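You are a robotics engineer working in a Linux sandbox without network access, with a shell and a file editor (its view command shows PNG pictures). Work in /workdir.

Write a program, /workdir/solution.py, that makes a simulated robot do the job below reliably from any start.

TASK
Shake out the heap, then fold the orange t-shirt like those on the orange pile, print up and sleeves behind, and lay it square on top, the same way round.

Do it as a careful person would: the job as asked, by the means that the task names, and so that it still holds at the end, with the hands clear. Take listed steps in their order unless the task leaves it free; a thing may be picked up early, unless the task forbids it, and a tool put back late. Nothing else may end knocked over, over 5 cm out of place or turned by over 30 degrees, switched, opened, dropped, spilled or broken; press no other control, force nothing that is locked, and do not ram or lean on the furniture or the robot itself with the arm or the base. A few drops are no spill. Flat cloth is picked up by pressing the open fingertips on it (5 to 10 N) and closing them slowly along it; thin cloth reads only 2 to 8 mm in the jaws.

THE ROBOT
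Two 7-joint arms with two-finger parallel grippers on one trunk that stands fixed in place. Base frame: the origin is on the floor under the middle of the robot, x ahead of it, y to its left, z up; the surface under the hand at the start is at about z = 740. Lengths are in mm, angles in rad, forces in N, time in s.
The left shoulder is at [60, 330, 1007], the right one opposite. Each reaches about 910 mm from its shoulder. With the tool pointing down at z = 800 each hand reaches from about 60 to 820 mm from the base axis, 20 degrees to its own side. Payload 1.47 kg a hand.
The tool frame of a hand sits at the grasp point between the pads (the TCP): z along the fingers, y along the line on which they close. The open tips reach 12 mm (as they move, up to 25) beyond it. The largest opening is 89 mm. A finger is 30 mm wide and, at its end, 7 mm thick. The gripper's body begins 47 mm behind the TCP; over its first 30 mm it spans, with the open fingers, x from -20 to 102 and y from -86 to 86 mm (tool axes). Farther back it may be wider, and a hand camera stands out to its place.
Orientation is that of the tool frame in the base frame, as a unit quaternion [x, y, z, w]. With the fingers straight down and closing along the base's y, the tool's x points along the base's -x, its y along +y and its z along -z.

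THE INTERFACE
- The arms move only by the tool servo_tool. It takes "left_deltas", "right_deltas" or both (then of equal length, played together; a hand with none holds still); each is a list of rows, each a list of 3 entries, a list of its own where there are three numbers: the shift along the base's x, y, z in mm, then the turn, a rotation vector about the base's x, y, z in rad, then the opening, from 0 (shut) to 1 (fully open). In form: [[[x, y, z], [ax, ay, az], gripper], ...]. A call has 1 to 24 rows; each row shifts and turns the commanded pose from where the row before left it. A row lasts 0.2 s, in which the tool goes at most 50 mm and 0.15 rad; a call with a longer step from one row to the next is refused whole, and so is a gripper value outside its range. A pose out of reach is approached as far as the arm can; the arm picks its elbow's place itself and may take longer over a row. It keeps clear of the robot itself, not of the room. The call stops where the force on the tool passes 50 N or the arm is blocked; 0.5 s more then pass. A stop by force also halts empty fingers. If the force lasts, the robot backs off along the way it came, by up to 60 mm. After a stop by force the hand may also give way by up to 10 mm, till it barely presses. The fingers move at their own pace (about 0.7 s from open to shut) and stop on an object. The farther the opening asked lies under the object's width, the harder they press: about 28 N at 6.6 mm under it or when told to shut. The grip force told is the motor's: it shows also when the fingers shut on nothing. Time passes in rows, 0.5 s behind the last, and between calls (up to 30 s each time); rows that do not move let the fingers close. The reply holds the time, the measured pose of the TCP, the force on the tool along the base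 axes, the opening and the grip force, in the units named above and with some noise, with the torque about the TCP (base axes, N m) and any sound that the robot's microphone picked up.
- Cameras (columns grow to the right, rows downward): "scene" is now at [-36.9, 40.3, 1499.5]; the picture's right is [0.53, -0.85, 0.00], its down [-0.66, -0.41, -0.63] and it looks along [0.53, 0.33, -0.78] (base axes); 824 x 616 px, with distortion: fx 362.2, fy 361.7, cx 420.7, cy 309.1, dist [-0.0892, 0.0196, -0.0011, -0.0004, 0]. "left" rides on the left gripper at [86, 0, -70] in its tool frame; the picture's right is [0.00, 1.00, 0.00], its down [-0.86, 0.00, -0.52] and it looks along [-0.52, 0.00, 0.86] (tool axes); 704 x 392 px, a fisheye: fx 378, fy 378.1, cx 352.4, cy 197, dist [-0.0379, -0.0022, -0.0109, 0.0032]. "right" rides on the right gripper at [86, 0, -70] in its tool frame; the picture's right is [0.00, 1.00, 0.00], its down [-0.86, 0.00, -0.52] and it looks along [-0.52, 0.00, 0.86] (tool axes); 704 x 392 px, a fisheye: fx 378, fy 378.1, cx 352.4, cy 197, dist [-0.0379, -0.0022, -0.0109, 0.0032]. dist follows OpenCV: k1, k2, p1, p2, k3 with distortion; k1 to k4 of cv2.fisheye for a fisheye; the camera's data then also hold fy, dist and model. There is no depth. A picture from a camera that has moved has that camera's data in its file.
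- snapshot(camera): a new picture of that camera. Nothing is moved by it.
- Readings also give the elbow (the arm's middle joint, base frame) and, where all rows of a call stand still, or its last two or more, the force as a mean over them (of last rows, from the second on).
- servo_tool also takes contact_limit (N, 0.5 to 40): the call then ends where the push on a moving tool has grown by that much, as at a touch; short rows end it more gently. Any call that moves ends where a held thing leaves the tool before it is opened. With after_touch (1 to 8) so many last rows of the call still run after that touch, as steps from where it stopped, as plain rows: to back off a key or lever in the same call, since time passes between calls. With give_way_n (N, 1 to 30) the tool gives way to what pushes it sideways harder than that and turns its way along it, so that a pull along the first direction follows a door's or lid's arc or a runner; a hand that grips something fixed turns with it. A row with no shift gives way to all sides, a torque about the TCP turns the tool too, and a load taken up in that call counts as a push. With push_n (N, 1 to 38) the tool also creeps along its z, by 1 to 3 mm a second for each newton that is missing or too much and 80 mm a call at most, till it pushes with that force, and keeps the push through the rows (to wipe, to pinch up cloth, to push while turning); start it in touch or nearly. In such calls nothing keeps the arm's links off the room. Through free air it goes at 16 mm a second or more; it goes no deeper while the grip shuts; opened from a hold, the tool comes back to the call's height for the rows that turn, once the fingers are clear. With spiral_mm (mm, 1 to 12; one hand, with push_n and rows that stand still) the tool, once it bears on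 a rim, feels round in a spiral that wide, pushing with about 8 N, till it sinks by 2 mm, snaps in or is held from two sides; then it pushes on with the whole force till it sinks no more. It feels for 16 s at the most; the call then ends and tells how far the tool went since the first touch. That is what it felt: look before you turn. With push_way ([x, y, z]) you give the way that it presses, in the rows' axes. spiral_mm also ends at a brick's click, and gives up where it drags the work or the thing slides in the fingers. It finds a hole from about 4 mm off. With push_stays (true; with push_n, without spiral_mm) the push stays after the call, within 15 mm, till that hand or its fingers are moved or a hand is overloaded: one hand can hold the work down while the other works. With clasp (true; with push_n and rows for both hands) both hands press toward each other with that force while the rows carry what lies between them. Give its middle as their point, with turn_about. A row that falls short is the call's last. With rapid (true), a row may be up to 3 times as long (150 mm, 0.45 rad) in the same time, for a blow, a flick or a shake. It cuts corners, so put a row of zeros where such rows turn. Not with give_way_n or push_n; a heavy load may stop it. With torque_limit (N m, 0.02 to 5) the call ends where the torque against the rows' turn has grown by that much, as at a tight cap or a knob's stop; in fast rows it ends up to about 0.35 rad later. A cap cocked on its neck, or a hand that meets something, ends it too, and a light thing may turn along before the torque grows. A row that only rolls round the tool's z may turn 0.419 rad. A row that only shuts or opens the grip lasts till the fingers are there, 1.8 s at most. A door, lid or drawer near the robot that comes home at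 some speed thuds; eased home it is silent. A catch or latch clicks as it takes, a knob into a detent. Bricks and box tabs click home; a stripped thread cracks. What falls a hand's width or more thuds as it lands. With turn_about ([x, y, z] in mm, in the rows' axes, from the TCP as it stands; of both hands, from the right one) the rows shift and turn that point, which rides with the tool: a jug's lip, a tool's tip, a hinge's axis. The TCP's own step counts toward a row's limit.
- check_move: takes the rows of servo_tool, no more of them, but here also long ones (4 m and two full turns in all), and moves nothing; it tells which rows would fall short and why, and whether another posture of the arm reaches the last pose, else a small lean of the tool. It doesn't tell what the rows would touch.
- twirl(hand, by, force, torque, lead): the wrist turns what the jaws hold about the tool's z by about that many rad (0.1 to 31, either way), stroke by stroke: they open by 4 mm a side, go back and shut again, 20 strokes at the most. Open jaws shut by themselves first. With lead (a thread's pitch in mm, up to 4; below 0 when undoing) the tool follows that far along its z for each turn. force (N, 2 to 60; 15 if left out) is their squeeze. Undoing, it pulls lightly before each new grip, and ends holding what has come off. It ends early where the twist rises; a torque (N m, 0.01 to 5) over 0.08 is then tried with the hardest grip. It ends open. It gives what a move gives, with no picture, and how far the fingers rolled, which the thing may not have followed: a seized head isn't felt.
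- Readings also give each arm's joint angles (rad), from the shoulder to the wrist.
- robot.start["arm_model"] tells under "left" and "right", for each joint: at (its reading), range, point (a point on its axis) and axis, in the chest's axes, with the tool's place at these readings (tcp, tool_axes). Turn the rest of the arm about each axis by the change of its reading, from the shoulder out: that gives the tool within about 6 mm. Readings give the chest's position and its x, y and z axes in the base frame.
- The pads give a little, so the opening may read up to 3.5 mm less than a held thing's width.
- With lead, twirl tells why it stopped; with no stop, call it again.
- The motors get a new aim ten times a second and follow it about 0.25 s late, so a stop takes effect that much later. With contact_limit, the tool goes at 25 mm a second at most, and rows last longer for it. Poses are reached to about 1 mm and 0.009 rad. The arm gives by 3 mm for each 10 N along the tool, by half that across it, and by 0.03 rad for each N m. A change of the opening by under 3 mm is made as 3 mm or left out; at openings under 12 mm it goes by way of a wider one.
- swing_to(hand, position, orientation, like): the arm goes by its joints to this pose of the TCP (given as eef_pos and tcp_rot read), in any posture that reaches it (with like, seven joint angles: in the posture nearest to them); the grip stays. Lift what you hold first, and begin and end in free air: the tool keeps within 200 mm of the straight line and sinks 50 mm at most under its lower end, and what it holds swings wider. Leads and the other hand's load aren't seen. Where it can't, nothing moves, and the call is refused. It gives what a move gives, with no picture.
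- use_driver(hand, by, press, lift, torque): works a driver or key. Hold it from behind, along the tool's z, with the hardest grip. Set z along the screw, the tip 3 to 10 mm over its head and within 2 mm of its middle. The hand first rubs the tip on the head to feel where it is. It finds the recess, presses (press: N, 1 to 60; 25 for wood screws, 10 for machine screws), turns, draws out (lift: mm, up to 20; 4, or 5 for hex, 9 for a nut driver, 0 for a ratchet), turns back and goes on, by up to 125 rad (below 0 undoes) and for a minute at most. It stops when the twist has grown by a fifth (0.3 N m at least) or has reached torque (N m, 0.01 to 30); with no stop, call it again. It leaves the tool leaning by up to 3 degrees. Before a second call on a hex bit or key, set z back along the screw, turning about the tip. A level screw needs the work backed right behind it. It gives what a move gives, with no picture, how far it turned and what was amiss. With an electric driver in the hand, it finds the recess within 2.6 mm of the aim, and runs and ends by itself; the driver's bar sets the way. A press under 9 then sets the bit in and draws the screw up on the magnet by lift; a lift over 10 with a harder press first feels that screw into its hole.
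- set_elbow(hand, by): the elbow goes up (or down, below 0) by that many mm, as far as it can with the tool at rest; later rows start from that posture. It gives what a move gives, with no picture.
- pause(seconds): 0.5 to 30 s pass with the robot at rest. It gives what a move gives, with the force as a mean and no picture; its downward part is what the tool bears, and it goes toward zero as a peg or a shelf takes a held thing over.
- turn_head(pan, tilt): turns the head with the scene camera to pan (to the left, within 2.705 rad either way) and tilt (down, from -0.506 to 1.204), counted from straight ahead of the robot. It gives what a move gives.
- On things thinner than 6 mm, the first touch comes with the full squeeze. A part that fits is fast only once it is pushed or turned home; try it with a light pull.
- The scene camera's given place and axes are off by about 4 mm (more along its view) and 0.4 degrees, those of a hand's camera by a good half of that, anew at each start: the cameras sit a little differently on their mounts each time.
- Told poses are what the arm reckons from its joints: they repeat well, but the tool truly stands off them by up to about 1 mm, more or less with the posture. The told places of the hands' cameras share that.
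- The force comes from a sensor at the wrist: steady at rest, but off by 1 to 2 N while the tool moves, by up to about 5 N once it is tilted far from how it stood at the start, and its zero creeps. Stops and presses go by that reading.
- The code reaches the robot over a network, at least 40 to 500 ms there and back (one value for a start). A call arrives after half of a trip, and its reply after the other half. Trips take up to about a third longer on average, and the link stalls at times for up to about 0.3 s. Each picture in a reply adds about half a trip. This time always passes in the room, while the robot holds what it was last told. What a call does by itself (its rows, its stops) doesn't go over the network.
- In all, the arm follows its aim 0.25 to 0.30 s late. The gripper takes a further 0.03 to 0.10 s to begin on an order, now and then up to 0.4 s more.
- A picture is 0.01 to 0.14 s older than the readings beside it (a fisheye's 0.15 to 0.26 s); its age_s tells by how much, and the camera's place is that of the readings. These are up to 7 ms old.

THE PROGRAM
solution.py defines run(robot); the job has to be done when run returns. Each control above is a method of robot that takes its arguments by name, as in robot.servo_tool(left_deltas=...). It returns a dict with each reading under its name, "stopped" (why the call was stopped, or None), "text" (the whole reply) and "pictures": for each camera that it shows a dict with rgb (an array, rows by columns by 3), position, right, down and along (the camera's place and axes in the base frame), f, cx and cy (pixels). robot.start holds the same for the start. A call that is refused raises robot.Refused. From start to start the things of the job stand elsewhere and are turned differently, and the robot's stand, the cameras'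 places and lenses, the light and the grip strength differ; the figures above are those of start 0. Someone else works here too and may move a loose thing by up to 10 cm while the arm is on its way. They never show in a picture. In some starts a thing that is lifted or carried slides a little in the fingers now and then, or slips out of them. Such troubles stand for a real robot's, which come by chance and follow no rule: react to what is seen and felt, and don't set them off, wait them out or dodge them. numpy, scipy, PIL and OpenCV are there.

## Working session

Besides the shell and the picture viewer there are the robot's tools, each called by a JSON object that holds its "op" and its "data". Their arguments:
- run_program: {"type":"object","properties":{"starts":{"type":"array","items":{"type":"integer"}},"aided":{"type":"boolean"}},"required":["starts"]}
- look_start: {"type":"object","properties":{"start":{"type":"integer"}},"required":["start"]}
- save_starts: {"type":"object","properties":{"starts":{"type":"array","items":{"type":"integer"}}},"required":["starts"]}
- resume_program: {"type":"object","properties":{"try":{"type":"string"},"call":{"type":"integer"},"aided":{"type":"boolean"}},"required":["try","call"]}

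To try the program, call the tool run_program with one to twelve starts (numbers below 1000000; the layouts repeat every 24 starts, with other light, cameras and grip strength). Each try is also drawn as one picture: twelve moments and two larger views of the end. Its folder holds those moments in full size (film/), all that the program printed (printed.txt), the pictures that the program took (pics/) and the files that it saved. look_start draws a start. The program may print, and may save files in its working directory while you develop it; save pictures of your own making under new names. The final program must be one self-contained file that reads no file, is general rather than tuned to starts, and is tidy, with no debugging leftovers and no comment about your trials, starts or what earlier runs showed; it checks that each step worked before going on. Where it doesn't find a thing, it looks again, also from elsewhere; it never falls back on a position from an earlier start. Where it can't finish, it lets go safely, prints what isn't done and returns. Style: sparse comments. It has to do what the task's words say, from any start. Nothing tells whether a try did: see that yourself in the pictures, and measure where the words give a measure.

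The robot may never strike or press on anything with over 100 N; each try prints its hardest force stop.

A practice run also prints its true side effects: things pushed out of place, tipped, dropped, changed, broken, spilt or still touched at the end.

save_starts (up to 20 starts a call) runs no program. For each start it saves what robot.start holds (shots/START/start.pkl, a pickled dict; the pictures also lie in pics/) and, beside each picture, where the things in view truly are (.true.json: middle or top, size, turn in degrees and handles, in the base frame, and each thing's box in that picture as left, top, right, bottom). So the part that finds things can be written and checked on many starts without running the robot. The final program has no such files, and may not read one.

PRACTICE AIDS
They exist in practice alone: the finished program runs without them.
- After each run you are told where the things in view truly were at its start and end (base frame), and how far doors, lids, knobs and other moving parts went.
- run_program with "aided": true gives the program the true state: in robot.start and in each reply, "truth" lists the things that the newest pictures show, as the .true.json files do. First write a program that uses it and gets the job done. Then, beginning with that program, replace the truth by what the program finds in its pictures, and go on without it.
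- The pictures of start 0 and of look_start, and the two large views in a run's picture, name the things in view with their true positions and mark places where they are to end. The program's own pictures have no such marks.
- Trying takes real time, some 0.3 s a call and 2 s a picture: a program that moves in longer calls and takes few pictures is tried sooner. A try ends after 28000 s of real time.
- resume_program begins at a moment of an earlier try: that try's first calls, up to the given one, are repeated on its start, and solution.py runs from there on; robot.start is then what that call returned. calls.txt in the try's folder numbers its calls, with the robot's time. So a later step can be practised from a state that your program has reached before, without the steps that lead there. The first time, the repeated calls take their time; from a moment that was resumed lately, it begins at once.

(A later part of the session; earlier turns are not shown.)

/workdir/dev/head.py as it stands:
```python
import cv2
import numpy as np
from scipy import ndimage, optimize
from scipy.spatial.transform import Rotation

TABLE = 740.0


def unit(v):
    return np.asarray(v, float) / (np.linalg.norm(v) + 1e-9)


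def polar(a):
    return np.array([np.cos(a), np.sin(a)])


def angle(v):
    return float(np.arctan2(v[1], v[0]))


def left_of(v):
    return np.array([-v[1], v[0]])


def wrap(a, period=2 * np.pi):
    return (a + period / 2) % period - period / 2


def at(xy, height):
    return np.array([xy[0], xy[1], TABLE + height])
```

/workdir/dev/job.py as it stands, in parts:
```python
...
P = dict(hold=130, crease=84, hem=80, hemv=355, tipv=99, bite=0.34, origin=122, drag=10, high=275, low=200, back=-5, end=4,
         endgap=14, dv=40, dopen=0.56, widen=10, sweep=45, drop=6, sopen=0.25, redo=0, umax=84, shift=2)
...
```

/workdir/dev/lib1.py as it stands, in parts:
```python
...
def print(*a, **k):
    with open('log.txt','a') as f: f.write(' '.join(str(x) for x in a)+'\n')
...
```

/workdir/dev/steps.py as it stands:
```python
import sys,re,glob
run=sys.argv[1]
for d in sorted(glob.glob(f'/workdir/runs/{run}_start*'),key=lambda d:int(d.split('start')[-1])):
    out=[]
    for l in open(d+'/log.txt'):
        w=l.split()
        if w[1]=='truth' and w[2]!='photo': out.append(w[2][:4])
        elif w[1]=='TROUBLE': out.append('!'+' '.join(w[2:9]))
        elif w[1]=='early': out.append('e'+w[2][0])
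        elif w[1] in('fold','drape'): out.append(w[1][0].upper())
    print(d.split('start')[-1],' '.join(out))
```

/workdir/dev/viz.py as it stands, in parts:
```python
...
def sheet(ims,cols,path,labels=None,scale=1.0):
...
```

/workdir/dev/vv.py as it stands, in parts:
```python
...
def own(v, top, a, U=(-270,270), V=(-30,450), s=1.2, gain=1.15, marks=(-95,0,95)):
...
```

{"op": "run_program", "data": {"starts": [48,49,50,52,54,55,59,60,61,63,66,67], "aided": true}}

```text
start 48: the program ran to its end; ended at 610 s after 304 calls; force stops 0; side effects: none; picture: runs/016_start48/film.png
truly, at the start (base frame, mm): orange t-shirt middle [441.0, 376.0, 772.0], its own corners (two of the hem, then the upper outer ends) [[438.0, 438.0, 742.0], [438.0, 389.0, 741.0], [345.0, 344.0, 741.0], [512.0, 424.0, 741.0]], the middle of its top edge [420.0, 288.0, 744.0], 20% lying open; folded orange t-shirt middle [353.0, 34.0, 771.0], turned -83.0 degrees; folded orange t-shirt middle [365.0, 43.0, 750.0], turned -85.0 degrees; card tray middle [615.0, -45.0, 762.0], turned -90.0 degrees; microphone leaflet middle [823.0, 570.0, 873.0], turned -90.0 degrees
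truly, at the end (base frame, mm): orange t-shirt middle [340.0, 35.0, 795.0], its own corners (two of the hem, then the upper outer ends) [[404.0, 50.0, 788.0], [403.0, 3.0, 790.0], [380.0, 71.0, 791.0], [378.0, 13.0, 797.0]], the middle of its top edge [449.0, 37.0, 783.0], 27% lying open; folded orange t-shirt middle [353.0, 34.0, 771.0], turned -83.0 degrees; folded orange t-shirt middle [365.0, 43.0, 750.0], turned -85.0 degrees
truly, parts that move: blue box left front ear turns from 90 (shut) to 0 (open) degrees: -0 at the start, -0 to -0 on the way, -0 at the end; blue box inner wall turns from 90 (shut) to 0 (open) degrees: -0 at the start, -0 to -0 on the way, -0 at the end; blue box wall top turns from 90 (shut) to 0 (open) degrees: -0 at the start, -0 to -0 on the way, -0 at the end; blue box front wall turns from 90 (shut) to 0 (open) degrees: -0 at the start, -0 to -0 on the way, -0 at the end; blue box left side turns from 90 (shut) to 0 (open) degrees: 0 at the start, 0 to 0 on the way, 0 at the end

start 49: the program ran to its end; ended at 680 s after 313 calls; force stops 0; side effects: none; picture: runs/016_start49/film.png
truly, at the start (base frame, mm): orange t-shirt middle [419.0, 384.0, 772.0], its own corners (two of the hem, then the upper outer ends) [[422.0, 322.0, 742.0], [422.0, 371.0, 741.0], [515.0, 416.0, 741.0], [348.0, 336.0, 741.0]], the middle of its top edge [440.0, 472.0, 744.0], 20% lying open; folded orange t-shirt middle [356.0, 15.0, 771.0], turned -94.0 degrees; folded orange t-shirt middle [366.0, 14.0, 750.0], turned -97.0 degrees; card tray middle [615.0, -45.0, 762.0], turned -90.0 degrees; earplug case middle [380.0, -295.0, 749.0], turned -2.0 degrees; preamp leaflet middle [824.0, 130.0, 873.0], turned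 -90.0 degrees
truly, at the end (base frame, mm): orange t-shirt middle [349.0, 471.0, 752.0], its own corners (two of the hem, then the upper outer ends) [[369.0, 707.0, 771.0], [319.0, 498.0, 767.0], [390.0, 281.0, 741.0], [318.0, 411.0, 767.0]], the middle of its top edge [333.0, 306.0, 762.0], 39% lying open; card tray middle [615.0, -45.0, 762.0], turned -90.0 degrees; earplug case middle [380.0, -295.0, 749.0], turned -2.0 degrees; guitar tuner middle [497.0, -385.0, 748.0], turned -93.0 degrees; folded orange t-shirt middle [356.0, 15.0, 771.0], turned -94.0 degrees; pick tin middle [418.0, -390.0, 749.0], turned -85.0 degrees; folded orange t-shirt middle [366.0, 14.0, 750.0], turned -97.0 degrees; valve carton middle [340.0, -385.0, 752.0], turned -94.0 degrees; yellow block middle [415.0, 1158.0, 752.0], turned -86.0 degrees; red block middle [493.0, 1158.0, 765.0], turned -95.0 degrees; microphone leaflet middle [824.0, 570.0, 873.0], turned -90.0 degrees
truly, parts that move: blue box inner wall turns from 90 (shut) to 0 (open) degrees: -0 at the start, -0 to -0 on the way, -0 at the end; blue box left front ear turns from 90 (shut) to 0 (open) degrees: -0 at the start, -0 to -0 on the way, -0 at the end; blue box wall top turns from 90 (shut) to 0 (open) degrees: -0 at the start, -0 to -0 on the way, -0 at the end; blue box front wall turns from 90 (shut) to 0 (open) degrees: -0 at the start, -0 to -0 on the way, -0 at the end; blue box left side turns from 90 (shut) to 0 (open) degrees: 0 at the start, 0 to 0 on the way, 0 at the end

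start 50: the program ran to its end; ended at 703 s after 291 calls; force stops 0; side effects: none; picture: runs/016_start50/film.png
truly, at the start (base frame, mm): orange t-shirt middle [469.0, 434.0, 772.0], its own corners (two of the hem, then the upper outer ends) [[472.0, 372.0, 742.0], [471.0, 421.0, 741.0], [565.0, 466.0, 741.0], [398.0, 387.0, 741.0]], the middle of its top edge [490.0, 523.0, 744.0], 20% lying open; folded orange t-shirt middle [387.0, 42.0, 771.0], turned -87.0 degrees; folded orange t-shirt middle [398.0, 47.0, 750.0], turned -90.0 degrees
truly, at the end (base frame, mm): orange t-shirt middle [414.0, 510.0, 756.0], its own corners (two of the hem, then the upper outer ends) [[554.0, 558.0, 744.0], [457.0, 739.0, 753.0], [378.0, 440.0, 783.0], [450.0, 340.0, 741.0]], the middle of its top edge [374.0, 427.0, 750.0], 42% lying open; earplug case middle [430.0, -245.0, 749.0], turned -2.0 degrees; guitar tuner middle [547.0, -335.0, 748.0], turned -93.0 degrees; pick tin middle [468.0, -340.0, 749.0], turned -85.0 degrees; card tray middle [661.0, 10.0, 762.0], turned -89.0 degrees; valve carton middle [390.0, -335.0, 752.0], turned -94.0 degrees; folded orange t-shirt middle [387.0, 42.0, 771.0], turned -87.0 degrees; folded orange t-shirt middle [398.0, 47.0, 750.0], turned -90.0 degrees; harmonica middle [315.0, -325.0, 749.0], turned -87.0 degrees; microphone leaflet middle [873.0, 620.0, 873.0], turned -90.0 degrees; blue box inner wall middle [440.0, -451.0, 741.0], turned to -0.0 degrees (shut 90.0, open 0.0)
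truly, parts that move: blue box inner wall turns from 90 (shut) to 0 (open) degrees: -0 at the start, -0 to -0 on the way, -0 at the end; blue box wall top turns from 90 (shut) to 0 (open) degrees: -0 at the start, -0 to -0 on the way, -0 at the end; blue box left front ear turns from 90 (shut) to 0 (open) degrees: -0 at the start, -0 to -0 on the way, -0 at the end; blue box front wall turns from 90 (shut) to 0 (open) degrees: -0 at the start, -0 to -0 on the way, -0 at the end; blue box left side turns from 90 (shut) to 0 (open) degrees: 0 at the start, 0 to 0 on the way, 0 at the end; blue box right front ear turns from 90 (shut) to 0 (open) degrees: -0 at the start, -0 to -0 on the way, -0 at the end

start 52: the program ran to its end; ended at 624 s after 289 calls; force stops 0; side effects: none; picture: runs/016_start52/film.png
truly, at the start (base frame, mm): orange t-shirt middle [419.0, 434.0, 772.0], its own corners (two of the hem, then the upper outer ends) [[422.0, 372.0, 742.0], [422.0, 421.0, 741.0], [515.0, 466.0, 741.0], [348.0, 386.0, 741.0]], the middle of its top edge [440.0, 522.0, 744.0], 20% lying open; folded orange t-shirt middle [326.0, 1.0, 771.0], turned -89.0 degrees; folded orange t-shirt middle [336.0, 4.0, 750.0], turned -92.0 degrees; card tray middle [600.0, 26.0, 762.0], turned -90.0 degrees; earplug case middle [380.0, -245.0, 749.0], turned -2.0 degrees
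truly, at the end (base frame, mm): orange t-shirt middle [502.0, 397.0, 745.0], its own corners (two of the hem, then the upper outer ends) [[460.0, 342.0, 757.0], [589.0, 147.0, 761.0], [278.0, 295.0, 742.0], [618.0, 638.0, 757.0]], the middle of its top edge [383.0, 536.0, 742.0], 78% lying open; microphone leaflet middle [824.0, 620.0, 873.0], turned -90.0 degrees; preamp leaflet middle [824.0, 180.0, 873.0], turned -90.0 degrees; card tray middle [600.0, 25.0, 762.0], turned -90.0 degrees; folded orange t-shirt middle [336.0, 4.0, 750.0], turned -92.0 degrees; folded orange t-shirt middle [326.0, 1.0, 771.0], turned -89.0 degrees
truly, parts that move: blue box inner wall turns from 90 (shut) to 0 (open) degrees: -0 at the start, -0 to -0 on the way, -0 at the end; blue box wall top turns from 90 (shut) to 0 (open) degrees: -0 at the start, -0 to -0 on the way, -0 at the end; blue box front wall turns from 90 (shut) to 0 (open) degrees: -0 at the start, -0 to -0 on the way, -0 at the end; blue box left front ear turns from 90 (shut) to 0 (open) degrees: -0 at the start, -0 to -0 on the way, -0 at the end; blue box left side turns from 90 (shut) to 0 (open) degrees: 0 at the start, 0 to 0 on the way, 0 at the end; blue box right front ear turns from 90 (shut) to 0 (open) degrees: -0 at the start, -0 to -0 on the way, -0 at the end; blue box left back ear turns from 90 (shut) to 0 (open) degrees: 0 at the start, 0 to 0 on the way, 0 at the end

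start 54: the program ran to its end; ended at 645 s after 273 calls; force stops 0; side effects: none; picture: runs/016_start54/film.png
truly, at the start (base frame, mm): orange t-shirt middle [519.0, 434.0, 772.0], its own corners (two of the hem, then the upper outer ends) [[522.0, 372.0, 742.0], [521.0, 421.0, 741.0], [615.0, 466.0, 741.0], [448.0, 387.0, 741.0]], the middle of its top edge [540.0, 523.0, 744.0], 20% lying open; folded orange t-shirt middle [442.0, 63.0, 771.0], turned -82.0 degrees; folded orange t-shirt middle [454.0, 73.0, 750.0], turned -85.0 degrees; earplug case middle [480.0, -245.0, 749.0], turned -2.0 degrees; card tray middle [712.0, -8.0, 762.0], turned -89.0 degrees
truly, at the end (base frame, mm): orange t-shirt middle [444.0, 68.0, 794.0], its own corners (two of the hem, then the upper outer ends) [[509.0, 115.0, 789.0], [525.0, 44.0, 788.0], [480.0, 80.0, 786.0], [495.0, 60.0, 794.0]], the middle of its top edge [555.0, 78.0, 783.0], 30% lying open; folded orange t-shirt middle [443.0, 63.0, 771.0], turned -82.0 degrees; folded orange t-shirt middle [454.0, 73.0, 750.0], turned -85.0 degrees
truly, parts that move: blue box inner wall turns from 90 (shut) to 0 (open) degrees: -0 at the start, -0 to -0 on the way, -0 at the end; blue box wall top turns from 90 (shut) to 0 (open) degrees: -0 at the start, -0 to -0 on the way, -0 at the end; blue box left front ear turns from 90 (shut) to 0 (open) degrees: -0 at the start, -0 to -0 on the way, -0 at the end; blue box front wall turns from 90 (shut) to 0 (open) degrees: -0 at the start, -0 to -0 on the way, -0 at the end; blue box right front ear turns from 90 (shut) to 0 (open) degrees: -0 at the start, -0 to -0 on the way, -0 at the end; blue box left side turns from 90 (shut)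 to 0 (open) degrees: 0 at the start, 0 to 0 on the way, 0 at the end; blue box right side turns from 90 (shut) to 0 (open) degrees: 0 at the start, 0 to 0 on the way, 0 at the end

start 55: the program ran to its end; ended at 507 s after 239 calls; force stops 0; side effects: none; picture: runs/016_start55/film.png
truly, at the start (base frame, mm): orange t-shirt middle [469.0, 434.0, 772.0], its own corners (two of the hem, then the upper outer ends) [[472.0, 372.0, 742.0], [471.0, 421.0, 741.0], [565.0, 466.0, 741.0], [398.0, 387.0, 741.0]], the middle of its top edge [490.0, 523.0, 744.0], 20% lying open; folded orange t-shirt middle [404.0, 36.0, 771.0], turned -96.0 degrees; folded orange t-shirt middle [413.0, 34.0, 750.0], turned -98.0 degrees; card tray middle [665.0, 5.0, 762.0], turned -90.0 degrees
truly, at the end (base frame, mm): orange t-shirt middle [395.0, 44.0, 793.0], its own corners (two of the hem, then the upper outer ends) [[460.0, 58.0, 791.0], [473.0, 17.0, 788.0], [419.0, 44.0, 788.0], [408.0, -2.0, 799.0]], the middle of its top edge [507.0, 13.0, 783.0], 29% lying open; folded orange t-shirt middle [404.0, 36.0, 771.0], turned -96.0 degrees; folded orange t-shirt middle [413.0, 34.0, 750.0], turned -98.0 degrees
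truly, parts that move: blue box inner wall turns from 90 (shut) to 0 (open) degrees: -0 at the start, -0 to -0 on the way, -0 at the end; blue box wall top turns from 90 (shut) to 0 (open) degrees: -0 at the start, -0 to -0 on the way, -0 at the end; blue box left front ear turns from 90 (shut) to 0 (open) degrees: -0 at the start, -0 to -0 on the way, -0 at the end; blue box front wall turns from 90 (shut) to 0 (open) degrees: -0 at the start, -0 to -0 on the way, -0 at the end; blue box left side turns from 90 (shut) to 0 (open) degrees: 0 at the start, 0 to 0 on the way, 0 at the end; blue box right front ear turns from 90 (shut) to 0 (open) degrees: -0 at the start, -0 to -0 on the way, -0 at the end

start 59: the program ran to its end; ended at 499 s after 242 calls; force stops 0; side effects: none; picture: runs/016_start59/film.png
truly, at the start (base frame, mm): orange t-shirt middle [419.0, 434.0, 772.0], its own corners (two of the hem, then the upper outer ends) [[422.0, 372.0, 742.0], [422.0, 421.0, 741.0], [515.0, 466.0, 741.0], [348.0, 386.0, 741.0]], the middle of its top edge [440.0, 522.0, 744.0], 20% lying open; folded orange t-shirt middle [355.0, 47.0, 771.0], turned -88.0 degrees; folded orange t-shirt middle [365.0, 52.0, 750.0], turned -91.0 degrees; card tray middle [615.0, 5.0, 762.0], turned -90.0 degrees; earplug case middle [380.0, -245.0, 749.0], turned -2.0 degrees
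truly, at the end (base frame, mm): orange t-shirt middle [343.0, 57.0, 795.0], its own corners (two of the hem, then the upper outer ends) [[419.0, 80.0, 792.0], [415.0, 4.0, 786.0], [359.0, 40.0, 790.0], [375.0, 38.0, 798.0]], the middle of its top edge [453.0, 45.0, 783.0], 29% lying open; folded orange t-shirt middle [355.0, 47.0, 771.0], turned -88.0 degrees; folded orange t-shirt middle [365.0, 52.0, 750.0], turned -91.0 degrees
truly, parts that move: blue box inner wall turns from 90 (shut) to 0 (open) degrees: -0 at the start, -0 to -0 on the way, -0 at the end; blue box wall top turns from 90 (shut) to 0 (open) degrees: -0 at the start, -0 to -0 on the way, -0 at the end; blue box left front ear turns from 90 (shut) to 0 (open) degrees: -0 at the start, -0 to -0 on the way, -0 at the end; blue box front wall turns from 90 (shut) to 0 (open) degrees: -0 at the start, -0 to -0 on the way, -0 at the end; blue box left side turns from 90 (shut) to 0 (open) degrees: 0 at the start, 0 to 0 on the way, 0 at the end; blue box right front ear turns from 90 (shut) to 0 (open) degrees: -0 at the start, -0 to -0 on the way, -0 at the end

start 60: the program ran to its end; ended at 609 s after 302 calls; force stops 0; side effects: none; picture: runs/016_start60/film.png
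truly, at the start (base frame, mm): orange t-shirt middle [541.0, 376.0, 772.0], its own corners (two of the hem, then the upper outer ends) [[538.0, 438.0, 742.0], [538.0, 389.0, 741.0], [445.0, 344.0, 741.0], [612.0, 424.0, 741.0]], the middle of its top edge [520.0, 288.0, 744.0], 20% lying open; folded orange t-shirt middle [432.0, -91.0, 771.0], turned -91.0 degrees; folded orange t-shirt middle [442.0, -89.0, 750.0], turned -94.0 degrees; card tray middle [702.0, -78.0, 762.0], turned -89.0 degrees; earplug case middle [480.0, -295.0, 749.0], turned -2.0 degrees
truly, at the end (base frame, mm): orange t-shirt middle [433.0, -90.0, 792.0], its own corners (two of the hem, then the upper outer ends) [[498.0, -81.0, 790.0], [508.0, -128.0, 788.0], [462.0, -59.0, 792.0], [475.0, -136.0, 797.0]], the middle of its top edge [549.0, -95.0, 779.0], 30% lying open; folded orange t-shirt middle [432.0, -91.0, 771.0], turned -91.0 degrees; folded orange t-shirt middle [442.0, -89.0, 750.0], turned -94.0 degrees; card tray middle [702.0, -78.0, 762.0], turned -89.0 degrees
truly, parts that move: blue box inner wall turns from 90 (shut) to 0 (open) degrees: -0 at the start, -0 to -0 on the way, -0 at the end; blue box wall top turns from 90 (shut) to 0 (open) degrees: -0 at the start, -0 to -0 on the way, -0 at the end; blue box front wall turns from 90 (shut) to 0 (open) degrees: -0 at the start, -0 to -0 on the way, -0 at the end; blue box right front ear turns from 90 (shut) to 0 (open) degrees: -0 at the start, -0 to -0 on the way, -0 at the end; blue box left front ear turns from 90 (shut) to 0 (open) degrees: -0 at the start, -0 to -0 on the way, -0 at the end; blue box left side turns from 90 (shut) to 0 (open) degrees: 0 at the start, 0 to 0 on the way, 0 at the end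; blue box right side turns from 90 (shut) to 0 (open) degrees: 0 at the start, 0 to 0 on the way, 0 at the end; blue box left back ear turns from 90 (shut) to 0 (open) degrees: 0 at the start, 0 to 0 on the way, 0 at the end

start 61: the program ran to its end; ended at 567 s after 283 calls; force stops 0; side effects: none; picture: runs/016_start61/film.png
truly, at the start (base frame, mm): orange t-shirt middle [469.0, 334.0, 772.0], its own corners (two of the hem, then the upper outer ends) [[472.0, 272.0, 742.0], [471.0, 321.0, 741.0], [565.0, 366.0, 741.0], [398.0, 287.0, 741.0]], the middle of its top edge [490.0, 423.0, 744.0], 20% lying open; folded orange t-shirt middle [392.0, -78.0, 771.0], turned -84.0 degrees; folded orange t-shirt middle [404.0, -69.0, 750.0], turned -86.0 degrees; card tray middle [665.0, -95.0, 762.0], turned -90.0 degrees
truly, at the end (base frame, mm): orange t-shirt middle [384.0, -66.0, 795.0], its own corners (two of the hem, then the upper outer ends) [[445.0, -40.0, 791.0], [458.0, -65.0, 787.0], [417.0, -58.0, 794.0], [446.0, -94.0, 797.0]], the middle of its top edge [501.0, -66.0, 783.0], 28% lying open; folded orange t-shirt middle [392.0, -78.0, 771.0], turned -84.0 degrees; folded orange t-shirt middle [404.0, -69.0, 750.0], turned -86.0 degrees
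truly, parts that move: blue box inner wall turns from 90 (shut) to 0 (open) degrees: -0 at the start, -0 to -0 on the way, -0 at the end; blue box wall top turns from 90 (shut) to 0 (open) degrees: -0 at the start, -0 to -0 on the way, -0 at the end; blue box left front ear turns from 90 (shut) to 0 (open) degrees: -0 at the start, -0 to -0 on the way, -0 at the end; blue box front wall turns from 90 (shut) to 0 (open) degrees: -0 at the start, -0 to -0 on the way, -0 at the end; blue box left side turns from 90 (shut) to 0 (open) degrees: 0 at the start, 0 to 0 on the way, 0 at the end; blue box right front ear turns from 90 (shut) to 0 (open) degrees: -0 at the start, -0 to -0 on the way, -0 at the end

start 63: the program ran to its end; ended at 681 s after 314 calls; force stops 0; side effects: none; picture: runs/016_start63/film.png
truly, at the start (base frame, mm): orange t-shirt middle [541.0, 376.0, 772.0], its own corners (two of the hem, then the upper outer ends) [[538.0, 438.0, 742.0], [538.0, 389.0, 741.0], [445.0, 345.0, 741.0], [612.0, 424.0, 741.0]], the middle of its top edge [520.0, 288.0, 744.0], 20% lying open; folded orange t-shirt middle [451.0, 25.0, 771.0], turned -96.0 degrees; folded orange t-shirt middle [461.0, 22.0, 750.0], turned -98.0 degrees
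truly, at the end (base frame, mm): orange t-shirt middle [487.0, 483.0, 749.0], its own corners (two of the hem, then the upper outer ends) [[459.0, 257.0, 747.0], [497.0, 417.0, 765.0], [503.0, 745.0, 757.0], [400.0, 291.0, 745.0]], the middle of its top edge [367.0, 543.0, 742.0], 53% lying open; earplug case middle [480.0, -295.0, 749.0], turned -2.0 degrees; folded orange t-shirt middle [451.0, 24.0, 771.0], turned -96.0 degrees; card tray middle [715.0, -45.0, 762.0], turned -90.0 degrees; guitar tuner middle [597.0, -385.0, 748.0], turned -93.0 degrees; folded orange t-shirt middle [461.0, 22.0, 750.0], turned -98.0 degrees; pick tin middle [518.0, -390.0, 749.0], turned -85.0 degrees; valve carton middle [440.0, -385.0, 752.0], turned -94.0 degrees; harmonica middle [365.0, -375.0, 749.0], turned -87.0 degrees; yellow block middle [515.0, 1158.0, 752.0], turned -86.0 degrees; red block middle [593.0, 1158.0, 765.0], turned -95.0 degrees; microphone leaflet middle [923.0, 570.0, 873.0], turned -90.0 degrees; teal block middle [671.0, 1158.0, 777.0], turned -87.0 degrees
truly, parts that move: blue box inner wall turns from 90 (shut) to 0 (open) degrees: -0 at the start, -0 to -0 on the way, -0 at the end; blue box wall top turns from 90 (shut) to 0 (open) degrees: -0 at the start, -0 to -0 on the way, -0 at the end; blue box left front ear turns from 90 (shut) to 0 (open) degrees: -0 at the start, -0 to -0 on the way, -0 at the end; blue box front wall turns from 90 (shut) to 0 (open) degrees: -0 at the start, -0 to -0 on the way, -0 at the end; blue box right front ear turns from 90 (shut) to 0 (open) degrees: -0 at the start, -0 to -0 on the way, -0 at the end; blue box left side turns from 90 (shut) to 0 (open) degrees: 0 at the start, 0 to 0 on the way, 0 at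 the end

start 66: the program ran to its end; ended at 644 s after 305 calls; force stops 0; side effects: none; picture: runs/016_start66/film.png
truly, at the start (base frame, mm): orange t-shirt middle [469.0, 384.0, 772.0], its own corners (two of the hem, then the upper outer ends) [[472.0, 322.0, 742.0], [472.0, 371.0, 741.0], [565.0, 416.0, 741.0], [398.0, 336.0, 741.0]], the middle of its top edge [490.0, 472.0, 744.0], 20% lying open; folded orange t-shirt middle [403.0, -64.0, 771.0], turned -86.0 degrees; folded orange t-shirt middle [415.0, -58.0, 750.0], turned -88.0 degrees; card tray middle [665.0, -45.0, 762.0], turned -90.0 degrees; earplug case middle [430.0, -295.0, 749.0], turned -2.0 degrees
truly, at the end (base frame, mm): orange t-shirt middle [389.0, -61.0, 795.0], its own corners (two of the hem, then the upper outer ends) [[470.0, -59.0, 799.0], [468.0, -72.0, 799.0], [424.0, -47.0, 791.0], [439.0, -82.0, 799.0]], the middle of its top edge [484.0, -55.0, 792.0], 26% lying open; folded orange t-shirt middle [403.0, -64.0, 771.0], turned -86.0 degrees; folded orange t-shirt middle [415.0, -58.0, 750.0], turned -88.0 degrees; card tray middle [665.0, -46.0, 762.0], turned -90.0 degrees
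truly, parts that move: blue box inner wall turns from 90 (shut) to 0 (open) degrees: -0 at the start, -0 to -0 on the way, -0 at the end; blue box wall top turns from 90 (shut) to 0 (open) degrees: -0 at the start, -0 to -0 on the way, -0 at the end; blue box front wall turns from 90 (shut) to 0 (open) degrees: -0 at the start, -0 to -0 on the way, -0 at the end; blue box left front ear turns from 90 (shut) to 0 (open) degrees: -0 at the start, -0 to -0 on the way, -0 at the end; blue box left side turns from 90 (shut) to 0 (open) degrees: 0 at the start, 0 to 0 on the way, 0 at the end; blue box right front ear turns from 90 (shut) to 0 (open) degrees: -0 at the start, -0 to -0 on the way, -0 at the end; blue box left back ear turns from 90 (shut) to 0 (open) degrees: 0 at the start, 0 to 0 on the way, 0 at the end; blue box right side turns from 90 (shut) to 0 (open) degrees: 0 at the start, 0 to 0 on the way, 0 at the end

start 67: the program ran to its end; ended at 536 s after 281 calls; force stops 0; side effects: none; picture: runs/016_start67/film.png
truly, at the start (base frame, mm): orange t-shirt middle [469.0, 434.0, 772.0], its own corners (two of the hem, then the upper outer ends) [[472.0, 372.0, 742.0], [472.0, 421.0, 741.0], [565.0, 466.0, 741.0], [398.0, 386.0, 741.0]], the middle of its top edge [490.0, 522.0, 744.0], 20% lying open; folded orange t-shirt middle [396.0, 113.0, 771.0], turned -96.0 degrees; folded orange t-shirt middle [406.0, 111.0, 750.0], turned -98.0 degrees; card tray middle [665.0, 5.0, 762.0], turned -90.0 degrees; earplug case middle [430.0, -245.0, 749.0], turned -2.0 degrees
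truly, at the end (base frame, mm): orange t-shirt middle [381.0, 119.0, 790.0], its own corners (two of the hem, then the upper outer ends) [[460.0, 136.0, 789.0], [422.0, 19.0, 758.0], [402.0, 127.0, 786.0], [434.0, 90.0, 791.0]], the middle of its top edge [496.0, 98.0, 783.0], 33% lying open; folded orange t-shirt middle [396.0, 113.0, 771.0], turned -95.0 degrees; folded orange t-shirt middle [406.0, 111.0, 750.0], turned -98.0 degrees
truly, parts that move: blue box inner wall turns from 90 (shut) to 0 (open) degrees: -0 at the start, -0 to -0 on the way, -0 at the end; blue box wall top turns from 90 (shut) to 0 (open) degrees: -0 at the start, -0 to -0 on the way, -0 at the end; blue box left front ear turns from 90 (shut) to 0 (open) degrees: -0 at the start, -0 to -0 on the way, -0 at the end; blue box front wall turns from 90 (shut) to 0 (open) degrees: -0 at the start, -0 to -0 on the way, -0 at the end; blue box left side turns from 90 (shut) to 0 (open) degrees: 0 at the start, 0 to 0 on the way, 0 at the end; blue box right front ear turns from 90 (shut) to 0 (open) degrees: -0 at the start, -0 to -0 on the way, -0 at the end
```

```bash
cd /workdir/dev; python3 steps.py 016; cat > rep.py <<'E'
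import sys,glob,re
run=sys.argv[1]; keys=sys.argv[2].split(',') if len(sys.argv)>2 else []
for d in sorted(glob.glob(f'/workdir/runs/{run}_start*'),key=lambda d:int(d.split('start')[-1])):
    L=[l.strip().split(' ',1)[1] for l in open(d+'/log.txt')]
    out=d.split('start')[-1]; P={}
    for i,l in enumerate(L):
        if l.startswith('P '): P=eval(l[2:])
        if l.startswith('strip'): out+='\n  '+str([P.get(k) for k in keys])+' '+l+' neck'+L[i-1].split('[')[-1]
        if l.startswith('drape'): out+='\n     '+L[i-1][6:]+' w'+l.split()[1]
        if l.startswith('faults'): out+='\n       '+L[i-1]+' '+l[7:]+' z'+L[i+1].split()[-1]
    print(out)
E
python3 rep.py 016 dv,umax,tipv,widen,hem
```

```text
48 shak hung diag hung diag shou F F F F D end fetc shak hung diag hung diag shou shou hung diag shou F F F F D end
49 shak hung diag shou F F F F !the sides are not folded straight lost hung diag hung diag shou shou hung diag hung diag shou F F F F D end fetc shak hung diag
48
  [47, 90, 94, 16, 88] strip 72.8 [2.61 2.98] neck-1.94  6.25]
     [[6.5 13.8 4] [4.7 25.2 3.9]] w153
       view 13 [-100 110 -120 112] 14 16.6 0.898 0.0741 z813
  [40, 84, 104, 6, 80] strip 73.2 [-3.12 4.19] neck-2.9  10.54]
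     [[5 15.7 4.2] [6.8 14.6 4.2]] w140
       view 30 [-91 91.6 -114 112] 3.15 16.6 0.829 0.0798 z821
49
  [40, 90, 104, 6, 88] strip 79.6 [5.72 19.7] neck6.87 6.69]
  [40, 90, 104, 6, 88] strip 71.9 [3.17 4.24] neck0.56 6.05]
     [[4.3 12.1 3.9] [6.9 8.8 3.2]] w153
       view 27 [-83.7 107 -105 120] 25.9 23.4 0.861 0.0368 z822Traceback (most recent call last):
  File "/workdir/dev/steps.py", line 7, in <module>
    if w[1]=='truth' and w[2]!='photo': out.append(w[2][:4])
       ~^^^
IndexError: list index out of range
Traceback (most recent call last):
  File "/workdir/dev/rep.py", line 4, in <module>
    L=[l.strip().split(' ',1)[1] for l in open(d+'/log.txt')]
       ~~~~~~~~~~~~~~~~~~~~~~^^^
IndexError: list index out of range
```

```bash
cd /workdir/dev; sed -i "s/for l in open(d+'\/log.txt'):/for l in (l for l in open(d+'\/log.txt') if re.match(r'\\\\d+\/\\\\d+ ',l)):/" steps.py; sed -i "s/for l in open(d+'\/log.txt')\]/for l in open(d+'\/log.txt') if re.match(r'\\\\d+\/\\\\d+ ',l)]/" rep.py; python3 steps.py 016;python3 rep.py 016 dv,umax,tipv,widen,hem; grep -h -A1 -E "short|swing" /workdir/runs/016_*/log.txt | cut -c1-330 | head -20
```

```text
48 shak hung diag hung diag shou F F F F D end fetc shak hung diag hung diag shou shou hung diag shou F F F F D end
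49 shak hung diag shou F F F F !the sides are not folded straight lost hung diag hung diag shou shou hung diag hung diag shou F F F F D end fetc shak hung diag
50 shak hung diag shou F F F F D end fetc shak hung !stopped in row 3 (left hand): the lost hung diag hung diag hung diag hung diag !a hand cannot get down to the lost hung diag shou shou
52 shak hung diag shou F F F F D end fetc shak hung diag hung diag hung diag hung !the cloth is out of reach lost hung diag hung diag hung diag hung
54 shak hung diag shou F F F F D end fetc shak hung diag shou hung diag hung diag shou F F F F D end
55 shak hung diag shou F F F F D end fetc shak hung diag shou F F F F D end pres
59 shak hung diag shou F F F F D end fetc shak hung diag hung diag shou F F F F D end
60 shak hung diag hung diag shou F F F F D end fetc shak hung diag hung diag hung diag shou F F F F D end pres
61 shak hung diag shou F F F F D end fetc shak hung diag shou shou hung diag hung diag shou F F F F D end
63 shak hung diag hung diag shou F F F F D end fetc shak hung diag hung diag hung diag shou F F F F !the sides are not folded straight lost hung diag hung diag
66 shak hung diag shou F F F F D end fetc shak hung diag hung diag hung diag hung diag hung diag shou F F F F D end
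67 shak hung diag shou F F F F D end fetc shak hung diag hung diag hung diag shou F F F F D end pres
48
  [47, 90, 94, 16, 88] strip 72.8 [2.61 2.98] neck-1.94  6.25]
     [[6.5 13.8 4] [4.7 25.2 3.9]] w153
       view 13 [-100 110 -120 112] 14 16.6 0.898 0.0741 z813
  [40, 84, 104, 6, 80] strip 73.2 [-3.12 4.19] neck-2.9  10.54]
     [[5 15.7 4.2] [6.8 14.6 4.2]] w140
       view 30 [-91 91.6 -114 112] 3.15 16.6 0.829 0.0798 z821
49
  [40, 90, 104, 6, 88] strip 79.6 [5.72 19.7] neck6.87 6.69]
  [40, 90, 104, 6, 88] strip 71.9 [3.17 4.24] neck0.56 6.05]
     [[4.3 12.1 3.9] [6.9 8.8 3.2]] w153
       view 27 [-83.7 107 -105 120] 25.9 23.4 0.861 0.0368 z822
50
  [47, 84, 104, 16, 80] strip 68.2 [3.89 1.2] neck-5.01  6.04]
     [[5.9 9.2 4.1] [3.8 28.8 4.8]] w137
       view 11 [-93.3 98.9 -116 116] 11.1 14.9 0.891 0.034 z817
52
  [40, 90, 94, 16, 88] strip 64.4 [2.43 -8.32] neck-9.15  4.28]
     [[6.8 14.7 4] [4.3 27.8 3.9]] w150
       view 11 [-89.8 112 -117 124] 10.4 25.8 0.949 0.0507 z820
54
  [40, 84, 104, 6, 88] strip 81.7 [2.51 6.92] neck-8.48  3.91]
     [[6 14.1 4.4] [6.4 14 4.35]] w141
       view 11 [-96.8 83.4 -110 127] -0.854 28.5 0.847 0.0483 z822
  [47, 90, 94, 16, 80] strip 72.4 [6.73 -6.2] neck-2.06  9.14]
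     [[6.9 11.8 4.1] [5.3 24.6 3.65]] w149
       view 27 [-90.9 101 -104 117] 5 30.1 0.955 0.0252 z819
55
  [40, 84, 94, 16, 80] strip 71.2 [2.67 8.92] neck-8.33  7.66]
     [[3.2 24.4 3.6] [5.2 25.2 4.62]] w142
       view 11 [-102 106 -102 124] 10.3 51.3 0.781 0.082 z838
  [47, 90, 104, 6, 88] strip 79.8 [8.78 0.508] neck-5.33  7.78]
     [[6.8 11.2 3.6] [6.4 11.1 4.9]] w143
       view 22 [-88 95.9 -113 103] 12.3 21.7 0.97 0.0255 z832
       view 23 [-93 95.5 -113 120] 9.92 22.1 0.986 0.0239 z815
59
  [47, 84, 94, 6, 88] strip 68 [2.47 -3.24] neck-7.71 13.34]
     [[6.8 13.6 3.8] [7.2 12 3.7]] w142
       view 11 [-92.4 95.6 -116 111] 4.81 10.4 0.939 0.0348 z822
  [40, 90, 104, 16, 80] strip 71.5 [8.11 -4.48] neck-1.69 10.75]
     [[6.8 13.3 4] [6.8 13.7 3.82]] w142
       view 24 [-94.2 101 -113 116] 12.7 21.9 0.854 0.038 z823
60
  [47, 90, 94, 6, 80] strip 72.1 [-0.0161 0.00581] neck-5.16  7.56]
     [[6.3 12.7 3.5] [4.5 28.1 3.3]] w152
       view 13 [-89.1 103 -101 134] 8.35 42.6 0.941 0.0444 z835
  [40, 84, 104, 16, 88] strip 72.5 [-2.92 4.16] neck-7.03 10.01]
     [[6.6 15.2 3.9] [5.9 13 3.7]] w132
       view 28 [-90.8 98.2 -103 127] 8.91 31.8 0.966 0.0325 z816
       view 29 [-92.2 98.2 -105 125] 8.52 32.3 0.99 0.0254 z810
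61
  [47, 90, 104, 6, 80] strip 60.9 [9.53 -4.74] neck-2.41 10.58]
     [[3.7 4.3 3.5] [6 12.9 3.8]] w150
       view 11 [-84.8 111 -103 113] 7.68 18.2 0.909 0.0625 z835
  [40, 84, 94, 16, 88] strip 69.7 [6.74 -0.548] neck-6.15 10.08]
     [[6 11.9 3.7] [6.4 12.6 3.9]] w140
       view 28 [-84.3 103 -116 120] 8.46 22.1 0.967 0.042 z824
63
  [40, 90, 104, 16, 80] strip 75.5 [1.25 6.32] neck-4.87 11.48]
     [[6.5 9.4 3.5] [6.1 10.5 4.4]] w154
       view 13 [-102 103 -121 103] 2.69 5.96 0.959 0.0279 z816
  [47, 84, 94, 6, 88] strip 44.8 [30.6 2.38] neck6.08 5.05]
66
  [47, 84, 104, 16, 88] strip 79.9 [2.37 1.1] neck-5.45 13.98]
     [[6.4 12.3 4.1] [6.1 16.7 4]] w140
       view 11 [-88.4 102 -112 121] 7.5 20.5 0.927 0.0243 z814
  [40, 90, 94, 6, 80] strip 67.9 [1.94 4.02] neck-1.97 13.3 ]
     [[4.1 27.8 4.3] [3.5 27.9 4]] w152
       view 30 [-92.3 102 -117 103] 6.7 4 0.83 0.0519 z824
67
  [40, 84, 94, 6, 80] strip 68.2 [3.09 -1.44] neck-5.94  5.57]
     [[4.9 27 3.7] [4.3 27 3.7]] w147
       view 11 [-130 97.9 -117 120] 0.262 24.3 0.917 0.0366 z811
  [47, 90, 104, 16, 88] strip 82.8 [9.97 3.33] neck-6.46 11.9 ]
     [[6.5 6.8 3.9] [5.7 14.2 3.6]] w148
       view 26 [-107 102 -118 115] 9.96 13.9 0.951 0.0345 z814
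       view 27 [-107 103 -119 115] 11.1 13.9 0.948 0.0353 z812
334/2518 short 228 time: 333.5
left_eef_pos: [407.8, 705.8, 939.4]
```

```bash
cd /workdir/dev; cat vp.py; cat vt.py; cat vg.py; cat vside.py; cat vd.py
```

```text
import sys
from vv import *
def final(run,starts,cols=4,s=0.7,both=False):
    ims=[];lab=[]
    for st in starts:
        d=f'/workdir/runs/{run}_start{st}'
        L=[l.replace('[',' ').replace(']',' ').split() for l in open(d+'/log.txt')]
        pile=[w for w in L if w[1]=='pile']
        if not pile: continue
        pile=pile[-1]; c=np.array([float(pile[2]),float(pile[3])]); a=np.radians(float(pile[6]))
        fs=sorted(glob.glob(d+'/view*.png'))
        for f in fs[-2:] if both else fs[-1:]:
            im=own(f,c,a,U=(-125,125),V=(-140,145),s=s,marks=(),gain=1.0)
            cv2.rectangle(im,(int((125-94.5)/s),int((145-114.5)/s)),(int((125+94.5)/s),int((145+114.5)/s)),(0,255,255),1)
            ims.append(im); lab.append(st)
    sheet(ims,cols,'/tmp/v.png',lab)
if __name__=='__main__': final(sys.argv[1],sys.argv[2].split(','),int(sys.argv[3]),float(sys.argv[4]),len(sys.argv)>5)
import sys
from vv import *
def states(run, starts=None):
    out=[]
    for d in sorted(glob.glob(f'/workdir/runs/{run}_start*'),key=lambda d:int(d.split('start')[-1])):
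        st=d.split('start')[-1]
        if starts and st not in starts: continue
        n=0
        for l in open(d+'/log.txt'):
            w=l.split()
            if w[1]=='view': n=int(w[2])
            if w[1]=='truth' and w[2] not in('photo','end'):
                nums=[float(a) for a in re.findall(r'-?\d+\.?\d*',' '.join(w[3:]))]
                out.append(dict(run=run,start=st,n=n,tag=w[2],corners=np.reshape(nums[:12],(4,3)),neck=np.array(nums[12:15]),file=f'{d}/view{n:02d}.png'))
    return out
def show(S,cols=6,scale=0.62,size=(560,760),out='/tmp/v.png',extra=None):
    ims=[];lab=[]
    for s in S:
        v=np.array(Image.open(s['file'])).astype(np.float32)
        c=np.vstack([s['corners'],s['neck']])[:,:2]
        pts=[(p,col) for p,col in zip(c,[(0,0,255),(0,0,255),(0,255,0),(0,255,0),(255,255,255)])]
        lines=[]
        if extra: 
            l,p=extra(s,v); lines+=l; pts+=p
        ims.append(draw(v,lines,pts,centre=(c.min(0)+c.max(0))/2,size=size,gain=1.15)); lab.append(f"{s['run']}:{s['start']}:{s['n']} {s['tag'][:4]}")
    sheet(ims,cols,out,lab,scale)
if __name__=='__main__':
    a=sys.argv
    S=[s for r in a[1].split(',') for s in states(r,None if a[2]=='all' else a[2].split(',')) if a[3]=='all' or s['tag'] in a[3].split(',')]
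    show(S,int(a[4]) if len(a)>4 else 6,float(a[5]) if len(a)>5 else 0.62)
import sys
from vv import *
def grid(run,starts,pick,cols,s=2.0,U=(-270,270),out='/tmp/v.png'):
    ims=[]
    for st in starts:
        d=f'/workdir/runs/{run}_start{st}'; n=0; seq=[]; top=None
        for l in open(d+'/log.txt'):
            w=l.replace('[',' ').replace(']',' ').split()
            if w[1]=='view': n=int(w[2])
            if w[1]=='flat': seq=[n]; a=float(w[-1]); top=None
            if w[1]=='edges':
                seq.append(n)
                if top is None: top=(float(w[3]),float(w[4]))
        if top is None: continue
        for k in pick:
            if -len(seq)<=k<len(seq):
                im=own(f'{d}/view{seq[k]:02d}.png',top,a,U=U,s=s); cv2.putText(im,f'{st}:{seq[k]}',(2,12),0,0.4,(255,255,0),1); ims.append(im)
    sheet(ims,cols,out)
if __name__=='__main__':
    w=int(sys.argv[6]) if len(sys.argv)>6 else 270
    grid(sys.argv[1],sys.argv[2].split(','),[int(k) for k in sys.argv[3].split(',')],int(sys.argv[4]),float(sys.argv[5]),(-w,w))
import sys
from vv import *
run=sys.argv[1]; ims=[];lab=[]
for s in sys.argv[2].split(','):
    d=f'/workdir/runs/{run}_start{s}'
    L=[l.replace('[',' ').replace(']',' ').split() for l in open(d+'/log.txt')]
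    if not [w for w in L if w[1]=='corners']: continue
    pile=[w for w in L if w[1]=='pile'][-1]; c=np.array([float(pile[2]),float(pile[3])])
    p=load(sorted(glob.glob(d+'/pics/*_left.png'))[-1])
    X,Z=np.meshgrid(np.arange(-170,170,0.72),np.arange(125,-45,-0.72))
    u,v=project(p,np.stack([c[0]+X,c[1]+0*X,TABLE+Z],-1))
    im=cv2.remap(p['rgb'],u.astype(np.float32),v.astype(np.float32),cv2.INTER_CUBIC)
    ims.append(np.clip(im*(150/np.percentile(im[...,0],70)),0,255).astype(np.uint8)); lab.append(s)
sheet(ims,3,'/tmp/v.png',lab)
import sys
from vv import *
def drape(run,starts,out='/tmp/v.png'):
    ims=[];lab=[]
    for s in starts:
        d=f'/workdir/runs/{run}_start{s}'
        L=[l.replace('[',' ').replace(']',' ').split() for l in open(d+'/log.txt')]
        pile=[w for w in L if w[1]=='pile'][-1]; c=np.array([float(pile[2]),float(pile[3])]); a=np.radians(float(pile[6]))
        fs=sorted(glob.glob(d+'/pics/*_scene.png'))[1:][-4:]
        for f in fs:
            p=load(f); q=at(c,200)-p['position']; z=q@p['along']
            u,v=p['f']*(q@p['right'])/z+p['cx'],p['f']*(q@p['down'])/z+p['cy']
            im=cv2.getRectSubPix(p['rgb'],(200,230),(float(u),float(v)+10))
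            ims.append(cv2.resize(im,(300,345),interpolation=cv2.INTER_CUBIC)); lab.append(s)
        v=np.array(Image.open(sorted(glob.glob(d+'/view*.png'))[-1])).astype(np.float32)
        im=own(v,c,a,U=(-150,150),V=(-172,173),s=1.0,marks=())
        cv2.rectangle(im,(150-94,172-114),(150+94,172+114),(0,255,255),1)
        ims.append(im); lab.append(s)
    sheet(ims,5,out,lab,float(sys.argv[3]) if len(sys.argv)>3 else 1)
if __name__=='__main__': drape(sys.argv[1],sys.argv[2].split(','))
```

```bash
cd /workdir/dev; cat > vp.py <<'E'
import sys
from vv import *
def finals(run,starts=None):
    out=[]
    for d in sorted(glob.glob(f'/workdir/runs/{run}_start*'),key=lambda d:int(d.split('start')[-1])):
        st=d.split('start')[-1]
        if starts and st not in starts: continue
        for l in open(d+'/log.txt'):
            w=l.replace('[',' ').replace(']',' ').split()
            if len(w)<2: continue
            if w[1]=='pile': c=np.array([float(w[2]),float(w[3])]); a=np.radians(float(w[6]))
            if w[1]=='view': n=int(w[2])
            if w[1]=='faults': out.append((st,n,f'{d}/view{n:02d}.png',c,a))
    return out
def final(run,starts,cols=4,s=0.7):
    ims=[];lab=[]
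    for st,n,f,c,a in finals(run,starts):
        im=own(f,c,a,U=(-125,125),V=(-140,145),s=s,marks=(),gain=1.0)
        cv2.rectangle(im,(int((125-94.5)/s),int((145-114.5)/s)),(int((125+94.5)/s),int((145+114.5)/s)),(0,255,255),1)
        ims.append(im); lab.append(f'{st}:{n}')
    sheet(ims,cols,'/tmp/v.png',lab)
if __name__=='__main__': final(sys.argv[1],None if sys.argv[2]=='all' else sys.argv[2].split(','),int(sys.argv[3]),float(sys.argv[4]))
E
python3 vp.py 016 all 6 0.85
```

```text
(no output)
```

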